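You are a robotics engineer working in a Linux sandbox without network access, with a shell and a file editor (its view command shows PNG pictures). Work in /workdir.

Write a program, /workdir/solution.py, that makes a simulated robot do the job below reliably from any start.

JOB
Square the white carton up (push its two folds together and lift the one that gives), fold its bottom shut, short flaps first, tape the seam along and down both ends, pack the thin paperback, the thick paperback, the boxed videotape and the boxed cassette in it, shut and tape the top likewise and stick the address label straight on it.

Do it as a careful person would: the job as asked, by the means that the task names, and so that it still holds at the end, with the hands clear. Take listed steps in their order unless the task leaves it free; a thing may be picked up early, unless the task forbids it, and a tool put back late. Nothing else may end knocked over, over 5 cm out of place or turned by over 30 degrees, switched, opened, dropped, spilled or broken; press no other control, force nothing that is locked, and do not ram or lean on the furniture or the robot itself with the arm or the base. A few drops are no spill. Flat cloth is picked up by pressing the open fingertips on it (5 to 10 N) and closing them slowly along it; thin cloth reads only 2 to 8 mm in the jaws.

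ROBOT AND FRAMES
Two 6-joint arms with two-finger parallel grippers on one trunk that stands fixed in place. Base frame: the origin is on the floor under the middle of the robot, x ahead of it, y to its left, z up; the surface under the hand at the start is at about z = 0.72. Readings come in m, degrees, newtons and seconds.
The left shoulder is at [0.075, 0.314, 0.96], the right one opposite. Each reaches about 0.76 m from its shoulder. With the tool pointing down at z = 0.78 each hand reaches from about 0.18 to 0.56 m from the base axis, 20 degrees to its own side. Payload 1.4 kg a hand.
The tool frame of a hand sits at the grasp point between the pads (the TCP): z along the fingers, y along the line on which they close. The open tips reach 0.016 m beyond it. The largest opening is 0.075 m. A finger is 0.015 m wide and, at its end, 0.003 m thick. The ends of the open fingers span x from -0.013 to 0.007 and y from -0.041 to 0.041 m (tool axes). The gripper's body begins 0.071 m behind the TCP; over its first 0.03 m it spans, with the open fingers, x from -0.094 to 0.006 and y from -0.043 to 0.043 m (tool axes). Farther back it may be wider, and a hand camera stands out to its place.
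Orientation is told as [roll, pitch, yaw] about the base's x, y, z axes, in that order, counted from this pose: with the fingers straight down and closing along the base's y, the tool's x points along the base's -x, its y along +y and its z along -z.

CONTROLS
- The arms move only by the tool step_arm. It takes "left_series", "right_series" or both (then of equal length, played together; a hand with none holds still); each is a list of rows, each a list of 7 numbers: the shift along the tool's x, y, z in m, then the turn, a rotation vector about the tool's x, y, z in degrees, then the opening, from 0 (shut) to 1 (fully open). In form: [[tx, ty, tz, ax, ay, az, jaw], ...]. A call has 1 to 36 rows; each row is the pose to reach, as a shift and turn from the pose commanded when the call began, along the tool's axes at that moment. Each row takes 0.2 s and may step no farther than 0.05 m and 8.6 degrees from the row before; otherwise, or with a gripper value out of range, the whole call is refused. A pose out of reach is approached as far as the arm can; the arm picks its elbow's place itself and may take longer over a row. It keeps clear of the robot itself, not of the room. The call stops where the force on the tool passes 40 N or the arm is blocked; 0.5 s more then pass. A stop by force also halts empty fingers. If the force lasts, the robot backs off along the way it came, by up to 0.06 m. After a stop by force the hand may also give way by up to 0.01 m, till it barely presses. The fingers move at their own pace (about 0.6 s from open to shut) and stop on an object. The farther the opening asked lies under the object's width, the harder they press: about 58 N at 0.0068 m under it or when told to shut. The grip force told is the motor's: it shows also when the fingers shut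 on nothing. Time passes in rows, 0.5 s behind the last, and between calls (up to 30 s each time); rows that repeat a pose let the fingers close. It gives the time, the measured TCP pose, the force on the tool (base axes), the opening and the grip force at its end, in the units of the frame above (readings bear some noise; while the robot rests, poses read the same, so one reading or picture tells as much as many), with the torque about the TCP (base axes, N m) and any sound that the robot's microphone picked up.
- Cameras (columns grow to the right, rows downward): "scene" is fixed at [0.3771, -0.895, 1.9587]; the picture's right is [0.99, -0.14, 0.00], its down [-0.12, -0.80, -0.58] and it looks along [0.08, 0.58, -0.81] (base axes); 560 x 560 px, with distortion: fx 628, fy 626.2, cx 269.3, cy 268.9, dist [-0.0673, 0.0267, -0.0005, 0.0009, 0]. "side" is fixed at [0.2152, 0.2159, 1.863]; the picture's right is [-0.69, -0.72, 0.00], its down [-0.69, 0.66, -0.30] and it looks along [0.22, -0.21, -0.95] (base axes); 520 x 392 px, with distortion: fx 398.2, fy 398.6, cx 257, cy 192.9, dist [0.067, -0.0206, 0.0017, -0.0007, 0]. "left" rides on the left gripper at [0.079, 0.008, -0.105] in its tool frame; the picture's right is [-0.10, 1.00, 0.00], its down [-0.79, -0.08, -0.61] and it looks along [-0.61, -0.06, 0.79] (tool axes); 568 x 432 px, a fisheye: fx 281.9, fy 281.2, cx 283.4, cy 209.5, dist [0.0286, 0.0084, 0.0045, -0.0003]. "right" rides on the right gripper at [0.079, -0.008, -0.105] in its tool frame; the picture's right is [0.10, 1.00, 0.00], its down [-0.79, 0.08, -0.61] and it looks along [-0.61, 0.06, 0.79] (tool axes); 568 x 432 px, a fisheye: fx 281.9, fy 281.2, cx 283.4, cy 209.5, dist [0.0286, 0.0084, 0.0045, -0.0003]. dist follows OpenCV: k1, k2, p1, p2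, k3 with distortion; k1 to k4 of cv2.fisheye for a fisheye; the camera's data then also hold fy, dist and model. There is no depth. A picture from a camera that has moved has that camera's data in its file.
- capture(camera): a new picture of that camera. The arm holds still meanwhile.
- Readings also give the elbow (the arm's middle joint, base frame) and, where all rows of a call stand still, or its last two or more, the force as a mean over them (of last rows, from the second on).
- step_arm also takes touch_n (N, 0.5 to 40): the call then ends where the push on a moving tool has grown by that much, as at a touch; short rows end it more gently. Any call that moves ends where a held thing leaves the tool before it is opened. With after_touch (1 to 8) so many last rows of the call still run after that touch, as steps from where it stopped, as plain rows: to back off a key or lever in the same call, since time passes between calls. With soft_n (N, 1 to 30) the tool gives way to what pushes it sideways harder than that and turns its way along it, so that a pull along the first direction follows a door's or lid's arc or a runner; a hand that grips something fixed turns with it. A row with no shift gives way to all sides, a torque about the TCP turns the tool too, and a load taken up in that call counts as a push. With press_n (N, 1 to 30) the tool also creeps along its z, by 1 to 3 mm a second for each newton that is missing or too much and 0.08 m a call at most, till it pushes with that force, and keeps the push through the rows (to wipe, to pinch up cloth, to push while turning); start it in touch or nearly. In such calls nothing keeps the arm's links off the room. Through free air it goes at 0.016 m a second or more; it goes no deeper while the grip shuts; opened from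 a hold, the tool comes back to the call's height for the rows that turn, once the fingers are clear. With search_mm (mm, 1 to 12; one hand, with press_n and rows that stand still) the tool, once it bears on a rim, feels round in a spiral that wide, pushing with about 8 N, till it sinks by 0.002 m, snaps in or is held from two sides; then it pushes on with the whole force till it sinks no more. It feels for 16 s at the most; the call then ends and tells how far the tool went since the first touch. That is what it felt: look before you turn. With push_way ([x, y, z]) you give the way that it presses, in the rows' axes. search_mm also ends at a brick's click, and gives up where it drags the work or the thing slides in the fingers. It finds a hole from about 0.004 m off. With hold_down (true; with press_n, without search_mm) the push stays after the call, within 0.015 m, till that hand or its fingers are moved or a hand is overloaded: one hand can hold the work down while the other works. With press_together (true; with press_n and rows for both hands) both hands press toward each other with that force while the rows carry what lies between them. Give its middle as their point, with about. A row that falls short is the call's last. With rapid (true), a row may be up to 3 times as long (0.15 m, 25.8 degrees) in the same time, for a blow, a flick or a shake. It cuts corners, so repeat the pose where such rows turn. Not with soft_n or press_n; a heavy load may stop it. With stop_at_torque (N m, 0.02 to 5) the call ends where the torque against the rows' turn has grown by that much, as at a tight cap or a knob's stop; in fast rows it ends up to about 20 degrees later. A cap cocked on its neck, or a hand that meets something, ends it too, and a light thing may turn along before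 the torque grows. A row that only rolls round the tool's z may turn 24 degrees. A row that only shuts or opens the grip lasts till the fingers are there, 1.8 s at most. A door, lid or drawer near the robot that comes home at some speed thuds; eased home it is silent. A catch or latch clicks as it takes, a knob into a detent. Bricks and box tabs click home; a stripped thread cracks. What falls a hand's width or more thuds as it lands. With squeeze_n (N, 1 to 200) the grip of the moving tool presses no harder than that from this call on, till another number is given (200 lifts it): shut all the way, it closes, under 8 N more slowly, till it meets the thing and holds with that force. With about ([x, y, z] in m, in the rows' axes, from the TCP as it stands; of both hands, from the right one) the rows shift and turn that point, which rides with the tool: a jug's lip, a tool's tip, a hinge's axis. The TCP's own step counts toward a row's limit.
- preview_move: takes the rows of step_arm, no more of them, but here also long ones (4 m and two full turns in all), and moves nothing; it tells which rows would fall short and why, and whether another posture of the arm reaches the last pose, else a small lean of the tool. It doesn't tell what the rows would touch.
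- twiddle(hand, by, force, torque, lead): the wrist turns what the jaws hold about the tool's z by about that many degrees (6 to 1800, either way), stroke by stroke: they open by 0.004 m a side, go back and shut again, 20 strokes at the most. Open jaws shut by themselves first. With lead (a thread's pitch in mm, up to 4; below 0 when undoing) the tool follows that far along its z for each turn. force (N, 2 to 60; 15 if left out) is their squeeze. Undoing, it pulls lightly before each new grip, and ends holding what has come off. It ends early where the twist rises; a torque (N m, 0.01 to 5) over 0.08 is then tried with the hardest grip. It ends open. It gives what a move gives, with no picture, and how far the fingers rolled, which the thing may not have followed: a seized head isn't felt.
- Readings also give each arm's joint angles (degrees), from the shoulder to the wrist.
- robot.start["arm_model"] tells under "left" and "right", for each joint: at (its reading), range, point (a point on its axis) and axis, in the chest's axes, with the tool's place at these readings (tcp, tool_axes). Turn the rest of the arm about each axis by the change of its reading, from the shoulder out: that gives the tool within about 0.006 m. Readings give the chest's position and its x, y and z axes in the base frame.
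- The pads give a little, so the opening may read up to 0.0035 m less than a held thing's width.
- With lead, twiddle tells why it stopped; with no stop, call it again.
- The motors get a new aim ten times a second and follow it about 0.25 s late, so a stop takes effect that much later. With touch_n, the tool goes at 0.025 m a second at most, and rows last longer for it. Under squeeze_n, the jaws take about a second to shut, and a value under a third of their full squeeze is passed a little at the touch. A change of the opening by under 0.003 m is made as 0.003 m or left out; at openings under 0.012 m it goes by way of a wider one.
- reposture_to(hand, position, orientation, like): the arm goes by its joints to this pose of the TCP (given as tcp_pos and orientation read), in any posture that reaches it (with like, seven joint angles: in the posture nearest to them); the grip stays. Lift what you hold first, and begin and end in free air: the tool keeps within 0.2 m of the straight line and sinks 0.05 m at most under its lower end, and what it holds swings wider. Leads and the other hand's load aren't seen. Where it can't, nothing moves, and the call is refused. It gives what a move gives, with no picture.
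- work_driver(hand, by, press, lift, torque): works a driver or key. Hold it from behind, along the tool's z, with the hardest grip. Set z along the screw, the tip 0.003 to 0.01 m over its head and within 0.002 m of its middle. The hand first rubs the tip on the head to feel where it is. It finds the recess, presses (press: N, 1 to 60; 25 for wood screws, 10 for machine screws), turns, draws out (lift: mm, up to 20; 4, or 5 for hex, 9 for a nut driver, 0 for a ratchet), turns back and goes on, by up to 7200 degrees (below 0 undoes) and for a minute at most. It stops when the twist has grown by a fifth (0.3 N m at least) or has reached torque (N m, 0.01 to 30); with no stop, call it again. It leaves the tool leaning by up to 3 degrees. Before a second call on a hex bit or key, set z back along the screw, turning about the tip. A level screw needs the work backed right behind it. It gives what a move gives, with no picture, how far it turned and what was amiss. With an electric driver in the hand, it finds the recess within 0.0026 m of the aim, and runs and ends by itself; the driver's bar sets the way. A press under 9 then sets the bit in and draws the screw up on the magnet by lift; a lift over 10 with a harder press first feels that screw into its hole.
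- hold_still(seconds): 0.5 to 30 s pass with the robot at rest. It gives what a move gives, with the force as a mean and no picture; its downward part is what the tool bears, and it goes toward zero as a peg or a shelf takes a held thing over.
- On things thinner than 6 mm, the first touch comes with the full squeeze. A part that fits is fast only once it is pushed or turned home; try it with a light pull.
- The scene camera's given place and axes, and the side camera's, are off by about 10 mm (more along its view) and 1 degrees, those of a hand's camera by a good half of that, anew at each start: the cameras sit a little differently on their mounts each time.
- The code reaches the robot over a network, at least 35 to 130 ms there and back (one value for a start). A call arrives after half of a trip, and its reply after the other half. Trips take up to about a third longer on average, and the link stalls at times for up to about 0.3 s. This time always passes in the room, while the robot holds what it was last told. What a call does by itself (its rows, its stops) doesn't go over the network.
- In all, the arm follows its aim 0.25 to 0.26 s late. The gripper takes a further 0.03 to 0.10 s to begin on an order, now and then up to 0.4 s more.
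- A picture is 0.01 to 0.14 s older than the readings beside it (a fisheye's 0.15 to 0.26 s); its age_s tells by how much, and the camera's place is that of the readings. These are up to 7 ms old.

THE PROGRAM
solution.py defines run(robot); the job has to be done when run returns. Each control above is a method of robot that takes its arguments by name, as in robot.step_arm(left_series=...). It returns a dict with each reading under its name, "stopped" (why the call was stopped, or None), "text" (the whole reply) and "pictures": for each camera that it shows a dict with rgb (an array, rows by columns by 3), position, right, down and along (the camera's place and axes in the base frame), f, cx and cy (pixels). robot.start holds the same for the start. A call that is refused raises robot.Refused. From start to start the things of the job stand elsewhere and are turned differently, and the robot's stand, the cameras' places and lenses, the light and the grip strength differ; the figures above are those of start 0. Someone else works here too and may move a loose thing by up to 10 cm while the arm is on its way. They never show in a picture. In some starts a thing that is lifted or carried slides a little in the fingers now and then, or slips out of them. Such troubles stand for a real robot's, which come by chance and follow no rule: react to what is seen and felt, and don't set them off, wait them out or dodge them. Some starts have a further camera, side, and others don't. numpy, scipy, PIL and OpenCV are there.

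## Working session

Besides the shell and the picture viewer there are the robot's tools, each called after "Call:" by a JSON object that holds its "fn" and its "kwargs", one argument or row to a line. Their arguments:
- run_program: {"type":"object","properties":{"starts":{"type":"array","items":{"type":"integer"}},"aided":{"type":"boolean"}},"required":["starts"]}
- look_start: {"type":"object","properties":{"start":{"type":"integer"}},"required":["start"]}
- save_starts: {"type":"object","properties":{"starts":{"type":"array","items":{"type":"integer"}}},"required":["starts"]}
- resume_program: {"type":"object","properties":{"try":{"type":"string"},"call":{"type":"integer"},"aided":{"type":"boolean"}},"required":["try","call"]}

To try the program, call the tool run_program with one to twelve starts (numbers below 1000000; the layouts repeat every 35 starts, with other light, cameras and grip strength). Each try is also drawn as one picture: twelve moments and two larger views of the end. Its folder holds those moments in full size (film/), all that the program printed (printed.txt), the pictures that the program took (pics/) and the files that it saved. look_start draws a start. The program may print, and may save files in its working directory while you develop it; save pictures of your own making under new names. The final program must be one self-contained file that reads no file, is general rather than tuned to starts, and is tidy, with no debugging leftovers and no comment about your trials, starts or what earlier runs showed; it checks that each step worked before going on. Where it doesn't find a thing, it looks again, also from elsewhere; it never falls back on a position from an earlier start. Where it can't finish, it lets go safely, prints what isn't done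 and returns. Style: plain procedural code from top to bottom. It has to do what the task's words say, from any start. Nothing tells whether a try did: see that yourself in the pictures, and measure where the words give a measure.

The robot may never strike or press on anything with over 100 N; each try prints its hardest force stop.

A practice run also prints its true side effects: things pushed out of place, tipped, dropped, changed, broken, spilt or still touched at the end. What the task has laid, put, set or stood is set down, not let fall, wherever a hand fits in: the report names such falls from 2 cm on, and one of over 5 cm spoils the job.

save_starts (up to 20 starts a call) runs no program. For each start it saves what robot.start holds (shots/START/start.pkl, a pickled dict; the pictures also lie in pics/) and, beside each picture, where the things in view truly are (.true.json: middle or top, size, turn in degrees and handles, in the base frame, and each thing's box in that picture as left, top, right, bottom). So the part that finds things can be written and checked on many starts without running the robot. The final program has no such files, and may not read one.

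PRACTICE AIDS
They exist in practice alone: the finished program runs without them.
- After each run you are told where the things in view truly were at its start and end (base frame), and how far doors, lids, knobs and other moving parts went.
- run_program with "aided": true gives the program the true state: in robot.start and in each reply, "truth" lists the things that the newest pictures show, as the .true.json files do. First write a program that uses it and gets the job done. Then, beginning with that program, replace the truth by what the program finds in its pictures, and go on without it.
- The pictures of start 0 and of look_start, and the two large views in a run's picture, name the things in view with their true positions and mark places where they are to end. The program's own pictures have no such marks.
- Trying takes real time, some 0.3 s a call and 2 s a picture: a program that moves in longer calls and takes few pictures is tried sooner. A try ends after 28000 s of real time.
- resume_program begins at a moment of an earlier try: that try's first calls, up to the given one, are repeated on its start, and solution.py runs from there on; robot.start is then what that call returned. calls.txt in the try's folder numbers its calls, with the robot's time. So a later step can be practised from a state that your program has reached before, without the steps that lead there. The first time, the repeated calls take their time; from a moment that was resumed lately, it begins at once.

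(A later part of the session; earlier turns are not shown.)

```bash
cd /workdir && cat src/base.py src/move.py
```

```text
import functools
import math
import numpy as np
import cv2
from scipy.spatial.transform import Rotation

HANDS = ("left", "right")
DOWN = np.diag([-1.0, 1.0, -1.0])
EX, EY, EZ = np.eye(3)
TABLE = 0.72
FINGER_END = np.array([0, 0, 0.016])
S = {}


class Trouble(Exception):
    """A step that can't be done."""


def vec(*a):
    return np.array(a, float)


def unit(v):
    v = np.asarray(v, float)
    return v / np.linalg.norm(v)


def sind(a):
    return math.sin(math.radians(a))


def cosd(a):
    return math.cos(math.radians(a))


def heading(v):
    return math.degrees(math.atan2(v[1], v[0]))


def wrapped(angle, period=360):
    return (angle + period / 2) % period - period / 2


def rot(axis, deg):
    return turned(unit(axis) * deg)


def rotvec(R):
    return np.degrees(Rotation.from_matrix(R).as_rotvec())


def turned(degrees):
    """The rotation that a rotation vector stands for."""
    return cv2.Rodrigues(np.radians(degrees))[0]


def square(M):
    """The rotation nearest to M."""
    U, _, V = np.linalg.svd(M)
    return U @ V


def axes(z, x=None, y=None):
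    """Tool axes from the fingers' direction and a wish for the tool's x or y."""
    z = unit(z)
    if x is not None:
        y = unit(np.cross(z, x))
    else:
        y = unit(np.asarray(y, float) - z * np.dot(y, z))
    return np.column_stack([np.cross(y, z), y, z])


# ---------------------------------------------------------------- arm model

JOINTS = [0, 1, 3, 4, 5, 6]
UPRIGHT = vec(0, 0, 90, 0, 90, 0)
SOFT = np.degrees(1 / vec(250, 320, 300, 17, 14, 8))    # degrees by which a motor yields to 1 N m
FLEX = vec(0.07, 0.05, 0.08, 0.28, 0.7, 0.8)            # degrees by which a link then bends, unseen by the motor


def chain(points, dirs, angles, p, R):
    """Turns a tool pose and the joints themselves about the joints, from the shoulder out."""
    T, t, new_points, new_dirs = np.eye(3), np.zeros(3), [], []
    for a, c, d in zip(dirs, points, np.radians(angles)):
        new_points.append(T @ c + t)
        new_dirs.append(T @ a)
        J = cv2.Rodrigues(a * d)[0]
        t = t + T @ (c - J @ c)
        T = T @ J
    return T @ p + t, T @ R, np.array(new_points), np.array(new_dirs)


def load_arms(start):
    chest, A = np.array(start["chest position"]), np.array(start["chest axes"]).T
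    for h in HANDS:
        m = start["arm_model"][h]
        rest = chain(chest + np.array(m["point"])[JOINTS] @ A.T, [unit(A @ m["axis"][j]) for j in JOINTS],
                     UPRIGHT - np.array(m["at"])[JOINTS], chest + A @ m["tcp"], square(A @ np.array(m["tool_axes"]).T))
        S[h] = dict(rest=rest, shoulder=rest[2][0], range=np.array(m["range"])[JOINTS], offset=np.zeros(6),
                    base=(np.zeros(3), np.eye(3)))


def forward(h, q):
    """TCP, tool axes, joint points and joint axes at the joint angles q."""
    p, R, points, dirs = S[h]["rest"]
    p, R, points, dirs = chain(points, dirs, q - UPRIGHT, p, R)
    t, T = S[h]["base"]
    return T @ p + t, T @ R, points @ T.T + t, dirs @ T.T


def solve(h, p, R):
    """Joint angles for poses, and the least room (degrees) left to a joint's limit; below 0 if out of reach."""
    tcp, R0, pts, dirs = S[h]["rest"]
    t, T = S[h]["base"]
    p, R = (p - t) @ T, T.T @ R
    side = dirs[0, 2]
    wrist = vec(pts[4, 0], pts[4, 1], pts[5, 2])
    W = p + R @ (R0.T @ (wrist - tcp)) - pts[0]
    psi = np.arctan2(W[..., 1], W[..., 0])
    M = R @ R0.T
    c, s = np.cos(psi)[..., None], np.sin(psi)[..., None]
    r0, r1, r2 = c * M[..., 0, :] + s * M[..., 1, :], c * M[..., 1, :] - s * M[..., 0, :], M[..., 2, :]
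    pitch, yaw = np.arctan2(-r2[..., 0], r0[..., 0]), np.arcsin(np.clip(r1[..., 0], -1, 1))
    roll = np.arctan2(-r1[..., 2], r1[..., 1])
    link = wrist[0] - pts[3, 0]
    x = np.hypot(W[..., 0], W[..., 1]) - link * np.cos(pitch) - (pts[1, 0] - pts[0, 0])
    z = W[..., 2] + link * np.sin(pitch) - (pts[1, 2] - pts[0, 2])
    upper, fore = pts[2, 2] - pts[1, 2], (pts[3] - pts[2])[[0, 2]]
    lower = np.linalg.norm(fore)
    cos = (x * x + z * z - upper ** 2 - lower ** 2) / (2 * upper * lower)
    bend = np.arccos(np.clip(cos, -1, 1))
    q2 = np.arctan2(x, z) - np.arctan2(lower * np.sin(bend), upper + lower * np.cos(bend))
    q3 = bend + math.atan2(fore[1], fore[0])
    q = np.degrees(np.stack([side * psi, q2, q3, pitch - q2 - q3 + math.pi / 2, math.pi / 2 - side * yaw, side * roll], -1))
    low, high = S[h]["range"].T + S[h]["offset"]
    room = np.minimum(np.minimum(q - low, high - q).min(-1), np.degrees(bend) - 20)
    return q, np.where(cos > 1, -20 - 100 * (cos - 1), room)


def droop(h, q):
    """Degrees by which the links bend under their own weight."""
    p, R, points, dirs = forward(h, q)
    torque = np.zeros(6)
    for k, weight, at in ((2, 10, points[1:3].mean(0)), (3, 9, points[2:4].mean(0)), (4, 4, points[4]), (5, 4, points[5]),
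                          (6, 7, p + R @ vec(-0.03, 0, -0.09))):
        torque[:k] -= weight * (dirs[:k, 0] * (at[1] - points[:k, 1]) - dirs[:k, 1] * (at[0] - points[:k, 0]))
    return FLEX * torque


def give(h, q, force, at):
    """Degrees by which the joints give way while the hand pushes with a force at a point."""
    _, _, points, dirs = forward(h, q)
    return np.cross(dirs, at - points) @ force * (SOFT + FLEX)


# ---------------------------------------------------------------- room for a hand

def line(a, b, n, radius):
    t = np.arange(n)[:, None] / (n - 1)
    return np.append(a, radius) * (1 - t) + np.append(b, radius) * t


@functools.lru_cache(None)
def hand_balls(jaw):
    """Balls (x, y, z, radius) in the tool frame that outline the fingers and the palm."""
    w, parts = jaw * 0.0375, []
    for s in (-1, 1):
        for x0, x1, x2 in ((0.007, 0.007, 0.005), (0.001, -0.013, -0.035), (-0.005, -0.033, -0.075)):
            parts += [line((x0, s * (w + 0.0023), 0.016), (x1, s * (w + 0.009), -0.014), 4, 0),
                      line((x1, s * (w + 0.009), -0.014), (x2, s * (w + 0.028), -0.06), 5, 0),
                      line((x0, s * w, 0.016), (x2, s * w, -0.06), 5, 0)]
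    return np.vstack(parts + [line((-0.088, y, -0.08), (-0.008, y, -0.08), 5, 0.016) for y in (-0.03, 0, 0.03)])


WRIST = np.vstack([line((-0.044, 0, -0.11), (-0.044, 0, -0.19), 4, 0.032), line((0, 0, -0.124), (0.07, 0, -0.122), 6, 0.007),
                   [(0.086, 0, -0.118, 0.022)]])


def arm_balls(h, p, R, jaw, q=None):
    """Balls in the base frame that outline the hand, what it holds, and last the wrist and the arm."""
    balls = np.vstack([hand_balls(round(jaw, 1))] + S[h].get("load", []) + [WRIST])
    _, _, points, dirs = forward(h, solve(h, p, R)[0] if q is None else q)
    wrist, up = p + R @ vec(-0.044, 0, -0.166), dirs[4] * S[h]["rest"][3][4, 2]
    return np.vstack([np.c_[p + balls[:, :3] @ R.T, balls[:, 3]], line(wrist + 0.05 * up, wrist + 0.08 * up, 2, 0.045),
                      line(points[3], wrist + 0.06 * up, 3, 0.04), line(points[2], points[3], 7, 0.042),
                      line(points[1], points[2], 7, 0.042)])


def box(centre, size, R=np.eye(3)):
    return np.asarray(centre, float), np.asarray(size, float) / 2, R


def gap(balls, boxes):
    """The least distance from balls to boxes; below 0 where they overlap."""
    if not boxes:
        return 1.0
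    centre, half, R = (np.array(part) for part in zip(*boxes))
    q = np.abs((balls[:, :3] - centre[:, None]) @ R) - half[:, None]
    return (np.sqrt((np.maximum(q, 0) ** 2).sum(2)) + np.minimum(q.max(2), 0) - balls[:, 3]).min()


def between(a, b):
    """The least distance between two sets of balls."""
    return (np.linalg.norm(a[:, None, :3] - b[None, :, :3], axis=2) - a[:, None, 3] - b[None, :, 3]).min()


# ---------------------------------------------------------------- moving

def note(r):
    """Keeps a reply, and where the hands truly are."""
    S["last"] = r
    for h in HANDS:
        m = S[h]
        m["read"] = np.array(r[h + "_joint angles"])[JOINTS]
        m["width"], m["force"] = r[h + "_width"], np.array(r[h + "_wrist_force"])
        m["lag"] = m.get("sent", m["read"]) - m["read"]
        place(h)
    return r


def place(h):
    m = S[h]
    m["q"] = m["read"] + m["offset"] + droop(h, m["read"]) - FLEX / SOFT * m["lag"]
    m["p"], m["R"] = forward(h, m["q"])[:2]


def stay(h):
    """Follows the robot when it makes the pose that it has reached its command."""
    m = S[h]
    m["sent"] = m["read"]
    m["aim"] = forward(h, m["read"] + m["offset"] + droop(h, m["read"]))[:2]


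def begin(robot):
    S["robot"] = robot
    S["room"] = {"table": [box((0.6, 0, TABLE - 0.05), (0.75, 2, 0.1)), box((-0.1, 0, 0.68), (0.4, 0.8, 0.4))]}
    S["fixed"] = [name for name in robot.start["pictures"] if name not in HANDS]
    S.update({name: {} for name in S["fixed"]})
    load_arms(robot.start)
    note(robot.start)
    for h in HANDS:
        stay(h)
        S[h]["jaw"] = min(1.0, S[h]["width"] / 0.075)


def blend(a, b, t):
    return a[0] + t * (b[0] - a[0]), a[1] @ Rotation.from_rotvec(t * Rotation.from_matrix(a[1].T @ b[1]).as_rotvec()).as_matrix()


def within_reach(h, p, R, margin=4.0):
    """The axes R, pitched as little as needed for the arm to reach p."""
    if solve(h, p, R)[1] >= margin:
        return R
    pitches = np.array(sorted(range(-70, 71), key=abs))
    across = unit(np.cross(EZ, p - S[h]["shoulder"]))
    choices = Rotation.from_rotvec(np.radians(pitches)[:, None] * across).as_matrix() @ R
    room = solve(h, p, choices)[1]
    return choices[np.argmax(np.minimum(room, margin))]


def play(tracks, **options):
    """Runs rows of true (position, axes, jaw) for one or both hands."""
    for k in range(0, len(next(iter(tracks.values()))), 36):
        series = {}
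        for h, track in tracks.items():
            m = S[h]
            p0, R0 = forward(h, m["sent"])[:2]
            series[h + "_series"] = []
            for p, R, m["jaw"] in track[k:k + 36]:
                q = solve(h, p, R)[0]
                m["sent"], m["aim"] = q - m["offset"] - droop(h, q), (p, R)
                if m.get("weight"):
                    m["sent"] = m["sent"] + give(h, q, m["weight"][0] * EZ, p + R @ m["weight"][1])
                p, R = forward(h, m["sent"])[:2]
                series[h + "_series"].append(np.r_[R0.T @ (p - p0), rotvec(R0.T @ R), m["jaw"]].tolist())
        r = S["robot"].step_arm(**series, **options)
        if not r["stopped"] and "out of reach" in r["text"]:
            r["stopped"] = "out of reach"
        if r["stopped"]:
            for h in HANDS if "passed its limit" in r["stopped"] else tracks:
                S[h]["read"] = np.array(r[h + "_joint angles"])[JOINTS]
                stay(h)
            return note(r)
        note(r)
    return r


def rows(ways, step, turn):
    """Cuts lists of way points, one list for each hand, into rows that are short enough."""
    now = {h: (*S[h]["aim"], S[h]["jaw"]) for h in ways}
    tracks = {h: [] for h in ways}
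    for k in range(max(len(w) for w in ways.values())):
        to = {}
        for h, w in ways.items():
            given = (tuple(w[k]) + (None, None))[:3] if k < len(w) else (None, None, None)
            to[h] = tuple(old if new is None else new for old, new in zip(now[h], given))
        n = max(max(1, math.ceil(np.linalg.norm(to[h][0] - now[h][0]) / step - 1e-6),
                    math.ceil(np.linalg.norm(rotvec(now[h][1].T @ to[h][1])) / turn - 1e-6)) for h in ways)
        for h in ways:
            tracks[h] += [(*blend(now[h], to[h], (i + 1) / n), to[h][2]) for i in range(n)]
        now = to
    return tracks


def go(left=None, right=None, step=0.03, turn=7.0, rest=0, **options):
    """Moves through lists of way points (position, axes, jaw); None keeps a part as it is."""
    ways = {h: w if isinstance(w, list) else [w] for h, w in (("left", left), ("right", right)) if w is not None}
    tracks = {h: [(p, within_reach(h, p, R), jaw) for p, R, jaw in track] for h, track in rows(ways, step, turn).items()}
    return play({h: track + track[-1:] * rest for h, track in rows(tracks, 0.047, 8.1).items()}, **options)


def other(h):
    return HANDS[1 - HANDS.index(h)]


def obstacles(*without):
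    return [b for name, boxes in S["room"].items() if name not in without for b in boxes]


def route(h, goal, margin=0.025):
    """Way points to a pose along straight lines of the joints, with a detour where something is in the way."""
    jaw, boxes = max(S[h]["jaw"], goal[2]), obstacles()
    fellow = arm_balls(other(h), *S[other(h)]["aim"], S[other(h)]["jaw"])[::2]

    def clearance(q):
        balls = arm_balls(h, *forward(h, q)[:2], jaw, q)
        return min(gap(balls, boxes), between(balls[::2], fellow) - 0.02)

    def joints(p, R, up=0.0, back=0.0):
        p = p + up * EZ + back * unit((S[h]["shoulder"] - p) * vec(1, 1, 0))
        low, high = S[h]["range"].T + S[h]["offset"]
        return np.clip(solve(h, p, within_reach(h, p, R, 8))[0], low + 5, high - 5)

    a, b = S[h]["aim"], (goal[0], within_reach(h, *goal[:2]))
    qa, qb = solve(h, *a)[0], solve(h, *b)[0]
    ca, cb = min(margin, clearance(qa)), min(margin, clearance(qb))
    detours = [[]]
    for up, back in ((0.04, 0), (0.08, 0), (0.08, 0.06), (0.13, 0.03), (0.13, 0.1), (0.2, 0.06), (0.2, 0.14), (0.27, 0.1)):
        ua, ub = joints(*a, up, back * 0.5), joints(*b, up, back * 0.5)
        detours += [[ub], [ua], [ua, ub], [ua, joints(*blend(a, b, 0.5), up * 1.3, back), ub]]
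    best = (-1.0, None)
    for via in detours:
        stops = [qa] + via + [qb]
        path = np.vstack([np.linspace(p, q, 2 + int(np.abs(q - p).max() / 5))[1:] for p, q in zip(stops, stops[1:])])
        worst = 0.0
        for i in np.random.default_rng(0).permutation(len(path)):
            need = min(margin, ca + 0.0006 * np.abs(path[i] - qa).max(), cb + 0.0006 * np.abs(path[i] - qb).max())
            worst = min(worst, clearance(path[i]) - need)
            if worst < best[0]:
                break
        if worst > best[0]:
            best = (worst, path)
        if worst > -0.002:
            break
    return [forward(h, q)[:2] + (goal[2],) for q in best[1][:-1]] + [b + (goal[2],)]


def travel(h, goal, **options):
    return go(**{h: route(h, goal)}, step=0.045, turn=8.0, **options)


def finger(p, R, jaw, side=0):
    """The way point that puts the outer corner of one finger's end (side 1 or -1), or the point between both, at p."""
    return np.asarray(p) - R @ vec(0.001, side * (jaw * 0.0375 + 0.0023), 0.016), R, jaw


def finger_now(h, side=0):
    return S[h]["p"] + S[h]["R"] @ vec(0.001, side * (S[h]["width"] / 2 + 0.0023), 0.016)


def moved(way, shift, jaw=None):
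    return way[0] + shift, way[1], way[2] if jaw is None else jaw


def ease(h, ways, *without):
    """How well a hand can take way points: the least of its room in the joints (3 mm a degree) and its gap to things."""
    least, boxes = 1.0, obstacles(*without)
    for p, R, jaw in ways:
        q, room = solve(h, p, R)
        if room < 0:
            return room / 1000
        least = min(least, room / 300, gap(arm_balls(h, p, R, jaw, q), boxes))
    return least


def leaning(h, way, force, at=None):
    """The way point to command so that the hand stays at `way` while it pushes with `force` at the point `at`."""
    p, R = way[:2]
    q = solve(h, p, within_reach(h, p, R))[0]
    p0, R0 = forward(h, q)[:2]
    p1, R1 = forward(h, q + give(h, q, force, p + R @ FINGER_END if at is None else at))[:2]
    return (p + p1 - p0, R1 @ R0.T @ R) + tuple(way[2:])


def settle(most=0.025, times=2, **ways):
    """Commands beyond way points by what the soft arms lack, till the fingertips are there."""
    for _ in range(times):
        moves = {}
        for h, (p, R, jaw) in ways.items():
            lack = p + R @ FINGER_END - S[h]["p"] - S[h]["R"] @ FINGER_END
            beyond = S[h]["aim"][0] + 0.9 * lack - p
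            if np.linalg.norm(lack) > 0.0025:
                moves[h] = (p + beyond * min(1.0, most / np.linalg.norm(beyond)), S[h]["aim"][1], jaw)
        if not moves:
            return
        go(**moves, step=0.012)


def search(merit, starts, spread, tries=120):
    """The numbers near one of the starts that have the most merit, and that merit."""
    dice = np.random.default_rng(1)
    best = sorted(((merit(vec(*x)), vec(*x)) for x in starts), key=lambda b: -b[0])[:3]
    for k in range(tries):
        i = k % len(best) if k < 0.6 * tries else int(np.argmax([b[0] for b in best]))
        x = best[i][1] + dice.normal(size=len(spread)) * spread * (1.1 - k / tries) * (dice.random(len(spread)) < 0.7)
        best[i] = max(best[i], (merit(x), x), key=lambda b: b[0])
    return max(best, key=lambda b: b[0])[::-1]
```

```bash
cd /workdir && cat src/fold.py src/stand.py
```

```text
# ---------------------------------------------------------------- folding an end shut

def rim_at(d=0.0, m=0.0, z=0.0):
    """A point told from the middle of the carton's upper rim, along and across the seam."""
    c = S["carton"]
    return c["at"] + c["R"] @ vec(d, m, HIGH / 2 + z)


def on_flap(k, angle, up_by, off=0.0, clear=0.0):
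    hinge, along, up, out = flap(S["carton"], k, angle)
    return hinge + up_by * up + (off if k in (0, 3) else -off) * along + (CARD + clear) * out


def pinch(k, angle, lean, off, up_by, jaw):
    """The way point at which the fingers straddle a flap, leaning in its plane toward the robot."""
    _, along, up, out = flap(S["carton"], k, angle)
    along = along if k in (0, 3) else -along
    return on_flap(k, angle, up_by, off, -CARD / 2), axes(-cosd(lean) * up - sind(lean) * along, x=cosd(lean) * along - sind(lean) * up), jaw


def tilted(yaw, along, across):
    """Tool axes that lean along and across the seam."""
    R = S["carton"]["R"]
    return axes(-R @ vec(math.tan(math.radians(along)), math.tan(math.radians(across)), 1), x=R @ rot(EZ, yaw) @ EX)


def short_pinch(k, angle, up_by=0.068, jaw=0.0):
    return pinch(k, angle, 32, -0.002, up_by, jaw)


def long_pinch(k, angle, jaw=0.0, off=0.096):
    return pinch(k, angle, 69 if k == 3 else 62, off, 0.06, jaw)


def crease_short(k):
    """The right hand bends a short flap in till it stays aslant, and keeps hold of it."""
    angle = S["carton"]["flaps"][0, k]
    travel("right", short_pinch(k, angle, 0.125, 0.6))
    go(right=short_pinch(k, angle, jaw=0.6), step=0.02, rest=1)
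    go(right=short_pinch(k, angle), rest=2, squeeze_n=40)
    go(right=[short_pinch(k, a) for a in (10, 20, 30, 40, 50) if a > angle], rest=10)
    go(right=[short_pinch(k, a) for a in (37, 24)], rest=1)
    S["carton"]["flaps"][0, k] = 24


def fold_short_flaps(depth):
    """Ends with the right hand's open fingertips holding both short flaps down by this depth."""
    crease_short(0)
    go(right=[short_pinch(0, 24, jaw=0.3), short_pinch(0, 24, jaw=0.6), short_pinch(0, 24, 0.125, 0.6)])
    watch("left"); check("creased 0")
    crease_short(2)
    watch("left"); check("creased 2")

    def push(angle, force, clear=0.0):
        way = finger(on_flap(0, angle, np.interp(angle, (30, 60, 100), (0.06, 0.056, 0.048)), 0, clear),
                     tilted(0, np.interp(angle, (30, 95), (42, 55)), 0), 0)
        return leaning("left", way, -force * flap(S["carton"], 0, angle)[3])

    def bear(force):
        return leaning("left", finger(on_flap(0, 106, 0.044), tilted(0, 74, 0), 0), -force * EZ, rim_at(0.105))
    travel("left", push(20, 0, 0.025))
    go(left=[push(*step) for step in ((25, 0), (40, 2), (55, 3.5), (70, 4.5), (85, 5.5), (100, 6))] + [bear(6), moved(bear(13), -0.004 * EZ)], step=0.012)
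    watch(flaps=(100, 0, 24, 0)); check("bear", ["left"])

    def press(angle, lean, force, off=0.0, jaw=0.6):
        R, out = short_pinch(2, lean)[1], flap(S["carton"], 2, angle)[3]
        return leaning("right", finger(on_flap(2, angle, 0.056, off, 0.0023), R, jaw, np.sign(R[:, 1] @ flap(S["carton"], 2, lean)[3])), -force * out)
    go(right=[press(26, 24, 0, 0, jaw) for jaw in (0.2, 0.4, 0.6)] + [press(*step) for step in (
        (40, 24, 2), (55, 20, 3.5), (70, 14, 5, 0.005), (85, 7, 5, 0.01), (100, 0, 5, 0.012), (120, 0, 5, 0.012))], step=0.012, rest=15)
    watch(flaps=(100, 0, 110, 0)); check("pressed", ["right"])
    go(right=[plug(-0.006, 0.6, -0.035), plug(-0.006, 0.8, -0.018), plug(-0.006, 1, -0.003)], step=0.008)
    watch(); check("slid", ["right"])
    settle(right=plug(-0.006))
    go(right=moved(S["right"]["aim"] + (1,), (0.006 - depth) * EZ))
    go(left=[moved(bear(0), 0.02 * EZ), finger(rim_at(0.1, 0, 0.04), tilted(0, 55, 0), 0), finger(rim_at(0.16, 0, 0.05), tilted(0, 55, 0), 0)])
    watch(); check("plugged", ["right"])


def plug(z, jaw=1.0, d=0.0, m=0.018):
    return finger(rim_at(d, m, z), tilted(90, 0, 22), jaw)


def drag_to(goal, grip):
    """Moves the standing carton by a flap that the left hand holds."""
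    c, ways = S["carton"], []
    for t in np.linspace(0, 1, 4)[1:]:
        S["carton"] = dict(c, **dict(zip(("at", "R"), blend((c["at"], c["R"]), (goal["at"], goal["R"]), t))))
        ways.append(grip())
    go(left=ways, step=0.015, turn=4)
    put_carton(S["carton"])


def fold_long_flaps():
    """Creases both long flaps over the short ones, and ends with the left hand holding them shut."""
    for k in (3, 1):
        angle = S["carton"]["flaps"][0, k]
        go(left=[long_pinch(k, angle, 0.5, 0.165), long_pinch(k, angle, 0.5)], rest=1)
        go(left=long_pinch(k, angle), rest=2, squeeze_n=200)
        go(left=[long_pinch(k, a) for a in (10, 20, 30, 40, 54) if a > angle])
        if k == 3:
            go(right=[plug(0), plug(0.03, 0.5, 0, 0.024), plug(0.1, 0, 0, 0.048)])
            aside("right")
        go(left=[long_pinch(k, a) for a in (62, 70, 76)])
        if k == 1:
            watch("right", flaps=(88, 74, 88, 40))
            drag_to(work_spot(S["carton"], (0.44, -0.015, 138)), lambda: long_pinch(1, 76))
        note(S["robot"].hold_still(seconds=15))
        snap(); check("76")
        go(left=[long_pinch(k, a) for a in (66, 55, 44)] + [long_pinch(k, 44, 0.4)] * 2 + [long_pinch(k, 44, 0.4, 0.17)])
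        watch("right", flaps=(88, 43 * (k == 1), 88, 43)); check("creased")
    mark("creased")

    go(left=[on_both(44, 0 * EZ, 0.035, 0.145), on_both(44, 0 * EZ, 0.03)])
    go(left=[on_both(angle, -force * EZ) for angle, force in ((44, 0), (55, 4), (66, 9), (78, 14), (90, 18))], step=0.012)
    watch("right", flaps=(90, 88, 90, 88)); check("held", ["left"])


def on_both(angle, force, above=0.0, d=0.05):
    """The left hand with a fingertip on each long flap."""
    jaw = min(1.0, (0.0768 - 0.053 * sind(angle)) / 0.04)
    return leaning("left", finger(rim_at(d, 0, 0.053 * cosd(angle) + 0.003 + above), tilted(0, 60, 0), jaw), force)


# ---------------------------------------------------------------- standing the carton up

def facing(c):
    """The same standing carton, with its seam told as running toward the near left."""
    if c["R"][:, 0] @ vec(-1, 1, 0) > 0:
        return c
    return dict(c, R=c["R"] * vec(-1, -1, 1), flaps=np.roll(c["flaps"], 2, 1))


def upright(x, y, azimuth, like):
    """A carton like the given one, standing on the end that is not worked on."""
    below = FLAP if like["flaps"][1].max() < 45 else CARD
    return carton(vec(x, y, TABLE + below + HIGH / 2), rot(EZ, azimuth), like["shear"], like["flaps"])


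def carton_balls(c):
    return np.c_[rims(c).reshape(-1, 3)[::3], np.zeros(256)]


def work_spot(c, wish=(0.455, -0.025, 132)):
    """The carton standing where both hands can work on it."""
    things = obstacles("table", "carton")

    def merit(x):
        return min(gap(carton_balls(upright(*x, c)), things), 0.025) - np.abs(x - wish) @ (0.3, 0.2, 0.002)
    return upright(*search(merit, [wish], (0.01, 0.015, 2), 40)[0], c)


def watch(*hands, flaps=None, **freedom):
    """Finds the carton anew near where it was."""
    c = S["carton"]
    if flaps is not None:
        c["flaps"][0] = flaps
    put_carton(fit_carton(pictures(*hands), c, **freedom))
    return S["carton"]


def stand_up():
    """Takes the lying carton by its upper long flap and stands it on its far end."""
    c = S["carton"]
    goal = work_spot(c)
    yaw, reach = heading(c["R"][:, 0]), TABLE - goal["at"][2]
    turn = wrapped(heading(-goal["R"][:, 0]) - yaw)

    def posed(s, lift, bend):
        R = rot(EZ, turn * s * s) @ rot(c["R"][:, 0], -90 * s) @ c["R"]
        at = c["at"] + (goal["at"] - c["at"]) * s * (2 - s)
        at[2] = TABLE + lift - R[2] @ vec(0, -WIDE / 2 - CARD, reach)
        return carton(at, R, c["shear"], c["flaps"] + np.array([[0, -bend * (1 - s), 0, 0], [0] * 4]))

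    def grip(x, s, lift=0.004, jaw=0.0):
        now = posed(s, lift, x[2])
        hinge, along, up, out = flap(now, 1, now["flaps"][0, 1])
        return hinge + 0.045 * up + x[0] * along + out * CARD / 2, axes(-cosd(x[1]) * up - sind(x[1]) * along, y=out), jaw

    def before(x, back):
        p, R, _ = grip(x, 0)
        return p - 0.018 * R[:, 1] - back * R[:, 2], R, 1.0

    def merit(x):
        ways = [before(x, 0.07)] + [grip(x, s) for s in (0, 0.3, 0.6, 1)]
        return min(ease("left", ways, "carton"), 0.025) - np.abs(x - (0.03, 40, 28)) @ (0.1, 2e-4, 4e-4)
    x, room = search(merit, [(0.03, 40, 28)], (0.015, 8, 4), 40)
    log("   stand", x, room, goal["at"], heading(goal["R"][:, 0]), min(gap(carton_balls(posed(s, 0.004, 0)), obstacles("table", "carton")) for s in np.linspace(0, 1, 9)))
    travel("left", before(x, 0.08))
    go(left=before(x, 0), step=0.015, rest=1)
    p, R, _ = grip(x, 0)
    go(left=[(p - share * 0.018 * R[:, 1], R, jaw) for share, jaw in ((0.6, 0.6), (0.3, 0.3), (0, 0.1), (0, 0))], rest=2, squeeze_n=200)
    log("   width", S["left"]["width"])
    go(left=[grip(x, s) for s in np.linspace(0, 1, 9)[1:]] + [grip(x, 1, 0)], step=0.02, rest=2)
    p, R, _ = grip(x, 1, 0)
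    go(left=[(p, R, 0.2), (p, R, 0.4), (p, R, 0.4), (p - 0.08 * R[:, 2],)], step=0.02)
    put_carton(goal)
    aside("left")
    watch(*HANDS, shear=6)
    check("stood")
```

```bash
cd /workdir && cat src/pack.py src/things.py
```

```text
# ---------------------------------------------------------------- taking items from the rack

def item_balls(name):
    """Points round both faces of an item, from its middle."""
    ring = np.array([(x, y, z) for x in (-1, -0.5, 0, 0.5, 1) for y in (-1, 1) for z in (-1, -0.33, 0.33, 1) if 1 in (abs(x), abs(z))])
    return ring * ITEMS[name]["size"] / 2


def item_grip(name, lean, from_end=0.03, depth=None):
    """The left hand's pose in an item's frame: on its spine, leaning toward its far end."""
    length, _, height = ITEMS[name]["size"]
    R = axes((-sind(lean), 0, -cosd(lean)), x=EX)
    return vec(from_end - length / 2, 0, height / 2 - (depth or ITEMS[name]["depth"])) - R @ FINGER_END, R


def holding(pose, grip, jaw=0.0):
    return pose[0] + pose[1] @ grip[0], pose[1] @ grip[1], jaw


def held_pose(grip):
    R = S["left"]["R"] @ grip[1].T
    return S["left"]["p"] - R @ grip[0], R


def raised(pose, lift):
    return pose[0] + lift * EZ, pose[1]


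def in_rack(name, rack, side=0):
    item = ITEMS[name]
    return beside(rack, 0, item["slot"], RACK_FLOOR - TABLE + item["size"][2] / 2), rot(EZ, rack[1] + side)


def best_grip(name, racks, grips):
    """The side and the grip that suit an item at these places of the rack, and the degrees of room that they leave the joints."""
    def room(side, grip):
        return min(solve("left", *holding(raised(in_rack(name, rack, side), z), grip)[:2])[1] for rack in racks for z in (0, 0.03))
    return max(((side, grip, min(10.0, float(room(side, grip)))) for grip in grips for side in (0, 180)), key=lambda choice: choice[2])


def packing_grip(name, rack):
    return best_grip(name, [rack], [item_grip(name, lean) for lean in (33, 36, 40)])


def see_rack():
    """Finds the rack anew by the items that are still in it."""
    SHAPES["rack"] = [spine(name, ITEMS[name]["slot"]) for name in S["racked"]], 0.04 * len(S["racked"])
    for _ in range(3):
        old = S["rack"]
        middle = np.mean([in_rack(name, old)[0] for name in S["racked"]], 0)
        cams = [view("left", middle + 0.03 * EZ, 0, 0.28)] + pictures()
        put_rack(spot_of("rack", cams, old[0], 0.12, old[1], 45, ["left"]))
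        if np.linalg.norm(S["rack"][0] - old[0]) < 0.04:
            break


def grip_item(name, side, grip, wary=True):
    """Grips an item in the rack, and gives the hand's pose in its frame; None if the item isn't there."""
    thick, hand, rack, pose = ITEMS[name]["size"][1], S["left"], S["rack"], in_rack(name, S["rack"], side)
    jaw = (thick + 0.02) / 0.075
    travel("left", holding((pose[0] + pose[1] @ vec(0.02, 0, 0.07), pose[1]), grip, jaw), rest=1)
    cams = pictures("left")
    at, yaw, contrast = find(cams, SHAPES["rack"][0], rack[0], 0.12, rack[1], 30)
    log("   hover", name, np.round(1000 * (at - rack[0]) @ pose[1]), yaw - rack[1], contrast); ti("hover", [name]); log(np.round(1000 * pose[0]))
    if wary and (np.linalg.norm(at - rack[0]) > 0.012 or abs(yaw - rack[1]) > 7):
        return None
    S.setdefault("spines", {})[name] = lettering(cams[-1], name, pose)[0]
    go(left=[holding(raised(pose, z), grip, jaw) for z in (0.04, 0.005)], step=0.015, rest=1)
    settle(times=5, left=holding(pose, grip, jaw))
    go(left=(None, None, 0), rest=2, squeeze_n=200)
    log("   gripped", name, hand["width"], np.round(1000 * (pose[1].T @ (hand["p"] - pose[0]) - grip[0])), np.round(rotvec(pose[1].T @ hand["R"] @ grip[1].T)))
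    if abs(hand["width"] - thick + 0.001) < 0.003:
        return (hand["p"] - pose[0]) @ pose[1] * vec(1, 0, 1), axes(hand["R"][:, 2] @ pose[1] * vec(1, 0, 1), x=EX)
    go(left=[(None, None, jaw)] * 2 + [holding(raised(pose, 0.07), grip, jaw)])
    return None


def place_for_rack(names, home):
    """The place nearest to its own at which the rack offers these items to the left hand."""
    things = obstacles("table", "rack", *ITEMS)
    for size, turn, pull in sorted((abs(pull) / 0.05 + (turn / 20) ** 2, turn, pull) for turn in range(-20, 21, 5) for pull in np.arange(-12, 13) / 100):
        spot = beside(home, 0, pull), home[1] + turn
        corners = np.array([(*beside(spot, x, y, 0.02), 0) for x in (-0.1, 0, 0.1) for y in (-0.1, 0, 0.1)])
        if all(packing_grip(name, spot)[2] > (7 if size else 3) for name in names) and (size == 0 or gap(corners, things) > 0.01):
            return spot
    return home


def move_rack(to, wary):
    """Drags the rack by the videotape."""
    name, start = "boxed videotape", S["rack"]
    side, grip, _ = best_grip(name, [start, to], [item_grip(name, lean, 0.095, 0.033) for lean in (15, 25, 5, 35, -5)])
    grip = grip_item(name, side, grip, wary)
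    if grip:
        first, last = held_pose(grip), in_rack(name, to, side)
        across = last[1][:, 1] * ((last[0] - first[0]) @ last[1][:, 1])
        force, twist, n = 5 * across / max(np.linalg.norm(across), 0.01), 0.0, 2 + int(np.linalg.norm(across) / 0.015)
        for k in range(1, n + 4):
            at, R = blend(first, last, min(1.0, k / n))
            go(left=leaning("left", holding((at + 0.005 * EZ, rot(EZ, twist) @ R), grip), force, at - 0.04 * EZ), step=0.008, turn=3, rest=1)
            now = held_pose(grip)
            lack, lag = (at - now[0]) @ R[:, 1], rotvec(R @ now[1].T)[2]
            force, twist = R[:, 1] * np.clip(force @ R[:, 1] + 200 * lack, -16, 16), np.clip(twist + 0.7 * lag, -14, 14)
            log("   drag", np.round(1000 * (at - now[0]) @ R), np.round(rotvec(R @ now[1].T) @ R), np.round(force, 1), twist, S["left"]["width"])
            if k >= n and abs(lack) < 0.004 and abs(lag) < 3:
                break
        pose = vec(*now[0][:2], first[0][2]), rot(EZ, heading(now[1][:, 0]))
        go(left=[holding(pose, grip, jaw) for jaw in (0, 0, 0.62, 0.62, 0.62)] + [holding(raised(pose, 0.07), grip, 0.62)], step=0.015)
        put_rack(to)
        S["rack moved"] = True
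    see_rack()
    ti("moved"); log(S["rack"], to)


def offer(names):
    """Brings the rack to where these items can be taken, as near to its own place as can be."""
    see_rack()
    for k in range(4):
        if not S.get("rack moved"):
            S["rack's place"] = S["rack"]
        to = place_for_rack(names, S["rack's place"])
        near = np.linalg.norm(to[0] - S["rack"][0]) < 0.025 and abs(wrapped(to[1] - S["rack"][1])) < 12
        if near and all(packing_grip(name, S["rack"])[2] > 3 for name in names):
            return
        move_rack(to, k == 0)


def in_hand(name, grip):
    """The grip as the hand's camera shows it."""
    cam, (at, R), tip = look("left"), held_pose(grip), finger_now("left")
    cam["hidden"][:] = 0
    same = recognise(cam, name, [(at, R)], 2)[1]
    poses = [(tip + R @ (rot(EY, pitch) @ ((at - tip) @ R) + z * EZ), R @ rot(EY, pitch)) for pitch in range(-10, 25, 2) for z in np.arange(-6, 3) / 500]
    pose, likeness = recognise(cam, name, poses, 6)
    log("   in hand", same, likeness, np.round(1000 * (pose[0] - at) @ R), np.round(rotvec(R.T @ pose[1])))
    return grip


# ---------------------------------------------------------------- packing

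OVER_FLAPS = HIGH + FLAP + 0.014


def in_carton(name, d, m, lift, pitch=0.0, tilt=0.0):
    """An item's pose with its lowest corner that far over the carton's floor."""
    R = rot(EX, tilt) @ rot(EY, pitch)
    return rim_at(d, m, CARD - HIGH + lift + np.abs(R[2]) @ ITEMS[name]["size"] / 2), S["carton"]["R"] @ R


def lead(grip, poses, step=0.015):
    """Leads the held item through poses; what it then lacks is added to later poses."""
    shift, turn = S["trim"]
    reply = go(left=[holding((at + shift, turned(turn) @ R), grip) for at, R in poses], step=step, turn=5, rest=1)
    at, R = held_pose(grip)
    S["trim"] = np.clip(shift + 0.7 * (poses[-1][0] - at), -0.015, 0.015), np.clip(turn + 0.7 * rotvec(poses[-1][1] @ R.T), -5, 5)
    Rc = S["carton"]["R"]
    log("   L", S["robot"].n, "want", np.round(1000 * (poses[-1][0] - rim_at(0, 0, CARD - HIGH)) @ Rc), "err", np.round(1000 * (at - poses[-1][0]) @ Rc), np.round(rotvec(R @ poses[-1][1].T) @ Rc, 1), "F", np.round(S["left"]["force"] @ Rc), "w", S["left"]["width"])
    return reply


def take_item(name):
    """Lifts an item out of the rack, and gives the hand's pose in its frame."""
    hand = S["left"]
    for k in range(4):
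        grip = grip_item(name, *packing_grip(name, S["rack"])[:2], k == 0)
        if grip:
            break
        see_rack()
    else:
        raise Trouble(f"the {name} is not gripped")
    in_hand(name, grip)
    points, pose = (item_balls(name) - grip[0]) @ grip[1], held_pose(grip)
    hand.update(load=[np.c_[points, np.zeros(len(points))]], weight=(ITEMS[name]["weight"], -grip[0] @ grip[1]))
    del S["room"][name]
    S["racked"].remove(name)
    back = unit((hand["shoulder"] - pose[0]) * vec(1, 1, 0)) @ pose[1][:, 0] * pose[1][:, 0]
    go(left=[holding(raised(pose, 0.04), grip), holding((pose[0] + 0.15 * EZ + 0.05 * back, pose[1]), grip)], step=0.02, rest=1)
    show("lifted", ["left"])
    return in_hand(name, grip)


def pack(name):
    """Stands an item in the carton beside the others, and shoves them up to the far wall with it."""
    (length, thick, _), (first, last, low, end, tilt) = ITEMS[name]["size"], ITEMS[name]["lane"]
    grip = take_item(name)
    watch("right"); check("before"); ti("lifted", [name]); log(np.round(1000 * held_pose(grip)[0]))
    camera = (grip[0] + grip[1] @ WRIST[-1, :3])[0] + WRIST[-1, 3]
    d, pitch = (length / 2 - camera) / 2, 47 - heading(-grip[1][::-2, 2])

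    def at(m, *lifts):
        return [in_carton(name, np.interp(z, (0.09, OVER_FLAPS), (d, d / 2)), m, z, np.interp(z, (0.06, OVER_FLAPS), (0, pitch)), tilt) for z in lifts]
    travel("left", holding(at(first, OVER_FLAPS)[0], grip), rest=1)
    in_hand(name, grip); snap(); ti("over", [name], 1); mark("over")
    S["trim"] = np.zeros(3), np.zeros(3)
    for lifts in ([OVER_FLAPS], (0.16, 0.12), (0.09, 0.06), [low]):
        lead(grip, at(first, *lifts))
    lead(grip, at(last, low, max(end, 0.006)), 0.006)
    snap("left"); snap(); ti("low", [n for n in ITEMS if n not in S["racked"]], 1)
    lead(grip, at(last, end), 0.006)
    S["left"].update(load=[], weight=None)
    (p, R), jaw = S["left"]["aim"], (thick + 0.01) / 0.075
    go(left=[(p, R, 0)] + [(p, R, jaw)] * 3)
    go(left=[holding(pose, grip, jaw) for pose in at(last, 0.03, 0.06)], step=0.015, rest=1)
    cam = look("left"); snap(); ti("off", [n for n in ITEMS if n not in S["racked"]], 1); check("after")
    middle, R = in_carton(name, d, last, 0)
    pose, likeness = recognise(cam, name, [(middle, R @ rot(EZ, turn)) for turn in np.arange(-8, 8.1, 2)], 25)
    log("      inside", np.round(1000 * (pose[0] - rim_at()) @ R), round(heading((R.T @ pose[1])[:, 0])), likeness)
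    go(left=[holding(pose, grip, jaw) for pose in at(last / 2, 0.11, 0.16)])


def pack_all():
    names = list(ITEMS)
    for pair in (names[:2], names[2:]):
        offer(pair)
        for name in pair:
            pack(name)
            mark(name)
    S["packed"] = True


# ---------------------------------------------------------------- the things on the table

BOARD = [(0.728, "warm", 1.0, oblong(0, 0, 0.34, 0.27)), (0.728, "warm", -1.0, oblong(0, 0, 0.326, 0.256))]
RACK = [spine(name, item["slot"]) for name, item in ITEMS.items()]
HANDLE = 0.757


def standing(spot, parts):
    """Boxes (x, y, length, width, top) that stand on the table round a spot (place, turn)."""
    R = rot(EZ, spot[1])
    return [box(spot[0] + R @ vec(x, y, (top - TABLE) / 2), (length, width, top - TABLE), R) for x, y, length, width, top in parts]


def put(name, spot):
    """Notes where a thing stands, and the room that it takes."""
    S[name] = spot[:2]
    if name in ITEMS:
        length, width, height = ITEMS[name]["size"]
        parts = [(0, 0, length, width, RACK_FLOOR + height)]
    else:
        parts = {"gun": [(0, 0, 0.124, 0.025, 0.77), (0.06, 0, 0.025, 0.07, 0.786), (0.129, 0.027, 0.106, 0.06, 0.786),
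                         (0.129, 0.027, 0.06, 0.106, 0.786), (0.205, -0.018, 0.085, 0.06, 0.786)],
                 "label": [(0.026, 0, 0.12, 0.118, 0.803)], "board": [(0, 0, 0.34, 0.27, 0.728)],
                 "rack": [(0, 0, 0.205, 0.2, 0.75)]}[name]
    S["room"][name] = standing(spot, parts)
    if name == "label":
        S["room"][name].append(box(spot[0] + 0.082 * EZ, (0.114, 0.076, 0.004), rot(EZ, spot[1])))


def beside(spot, x, y, z=0.0):
    return spot[0] + rot(EZ, spot[1]) @ vec(x, y, z)


def put_carton(c):
    S["carton"], S["room"]["carton"] = c, panels(c)


def table_limits(cams):
    """Notes the table's near edge, and walls off what stands behind the bare table."""
    xs, ys = np.arange(0.15, 0.95, 0.01), np.arange(-0.4, 0.41, 0.05)
    points = xs[:, None, None] * EX + ys[:, None] * EY + TABLE * EZ
    votes = np.zeros(points.shape[:2], np.float32)
    for cam in cams:
        if cam["name"] in HANDS:
            red, seen = sample(cam, cv2.blur(paint(cam, "red"), (3, 3)), project(cam, points))
            votes += seen & (red - S[cam["name"]]["cast"] @ vec(1, -1, 0) < -0.13)
    covered = np.abs((points - S["carton"]["at"]) @ S["carton"]["R"])
    bare = (votes >= 2) | ((covered[..., 0] < 0.19) & (covered[..., 2] < 0.14))
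    bare = bare & np.roll(bare, 1, 0)
    far = np.where(bare.any(0), xs[::-1][bare[::-1].argmax(0)], 0.6)
    S["room"]["far"] = [box((x + 0.105, y, TABLE + 0.17), (0.2, 0.05, 0.34)) for x, y in zip(far, ys) if x < 0.85]
    S["edge"] = float(np.median(xs[(votes >= 2).argmax(0)][np.abs(ys) < 0.26]))


def colour_casts(cams):
    """Takes each camera's idea of white from the flat carton."""
    c = S["carton"]
    points = c["at"] + np.stack(np.meshgrid(np.linspace(-0.15, 0.15, 8), [0.005], np.linspace(-0.1, 0.1, 8)), -1)[0] @ c["R"].T
    for name in {cam["name"] for cam in cams}:
        samples = [sample(cam, cam["rgb"], project(cam, points)) for cam in cams if cam["name"] == name]
        colours = np.log(np.vstack([values[seen] for values, seen in samples] + [[(200, 200, 200)]]) + 8.0)
        S[name]["cast"] = np.clip(np.median(colours - colours.mean(1, keepdims=True), 0), -0.12, 0.12)


def viewpoint(h, target, sideways=0, least=0.3):
    """A way point from which a hand's camera sees a target clear of the fingers."""
    azimuth = heading(target - S[h]["shoulder"]) + sideways
    best = (-1, None)
    for far in least + np.arange(0, 0.21, 0.04):
        for tilt in range(-20, 46, 5):
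            R = rot(EZ, azimuth) @ rot(EY, -tilt) @ DOWN
            way = (target - R @ (far * unit((-0.35, 0, 0.94)) + S[h]["mount"][0]), R, 1.0)
            merit = min(ease(h, [way]), 0.03) - 0.01 * far - 1e-5 * tilt
            best = max(best, (merit, way), key=lambda b: b[0])
    return best[1]


def view(h, target, sideways=0, least=0.3):
    travel(h, viewpoint(h, target, sideways, least), rest=1)
    return look(h)


def aside(*hands):
    """Takes hands to their own sides, from where their cameras see the middle of the table."""
    for h in hands:
        side = (1, -1)[h == "right"]
        travel(h, (vec(0.3, side * 0.2, 1.0), rot(EZ, -40 * side) @ rot(EY, -30) @ DOWN, S[h]["jaw"]))


def pictures(*hands):
    """New pictures of the fixed cameras and of these hands' cameras."""
    return [look(name) for name in S["fixed"] + list(hands)]


SHAPES = {"flat carton": (FLAT, 0.07), "gun": (GUN, 0.045), "label": (LABEL, 0.15), "board": (BOARD, 0.045), "rack": (RACK, 0.11)}


def spot_of(name, cams, centre, reach, yaw=0, turn=180, hands=HANDS):
    """Where a thing is; if it doesn't stand out in the pictures, the hands look for it from other sides."""
    shapes, enough = SHAPES[name]
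    for h, sideways in [(h, sideways) for sideways in (0, 30, -30) for h in hands] + [(None, 0)]:
        at, found, contrast = find(cams, shapes, centre, reach, yaw, turn)
        log("   find", name, at[:2].round(3), round(found, 1), round(contrast, 2))
        if contrast > enough:
            return at, wrapped(found)
        if h:
            cams, reach = cams + [view(h, vec(*centre[:2], TABLE), sideways)], max(reach, 0.15)
    raise Trouble(f"the {name} is not found")


def has_moved(name, spot, cams):
    """Whether a thing stands out much better somewhere else than where it was."""
    here = contrast_at(cams, SHAPES[name][0], spot[0], 0.008, spot[1] + vec(-3, 0, 3), 0.004)[2]
    return contrast_at(cams, SHAPES[name][0], spot[0], 0.12, spot[1] + np.arange(-30, 31, 3), 0.004)[2] > 1.25 * here


def put_rack(spot):
    put("rack", spot)
    for name in S.setdefault("racked", list(ITEMS)):
        put(name, (beside(spot, 0, ITEMS[name]["slot"]), spot[1]))


def find_things():
    for _ in range(2):
        cams = survey()
        if calibrate(cams):
            break
    put_carton(lying(*spot_of("flat carton", cams, (0.5, 0.05), 0.3), 2))
    colour_casts(cams)
    table_limits(cams)
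    put("board", spot_of("board", cams, (0.47, -0.36), 0.2, 0, 45, ["right"]))
    put("gun", spot_of("gun", cams, S["board"][0], 0.2, hands=["right"]))
    put("label", spot_of("label", cams, S["board"][0], 0.2, S["board"][1], 90, ["right"]))
    put_rack(spot_of("rack", cams, (0.5, 0.35), 0.28, hands=["left"]))
    S["gun's place"] = S["gun"]
```

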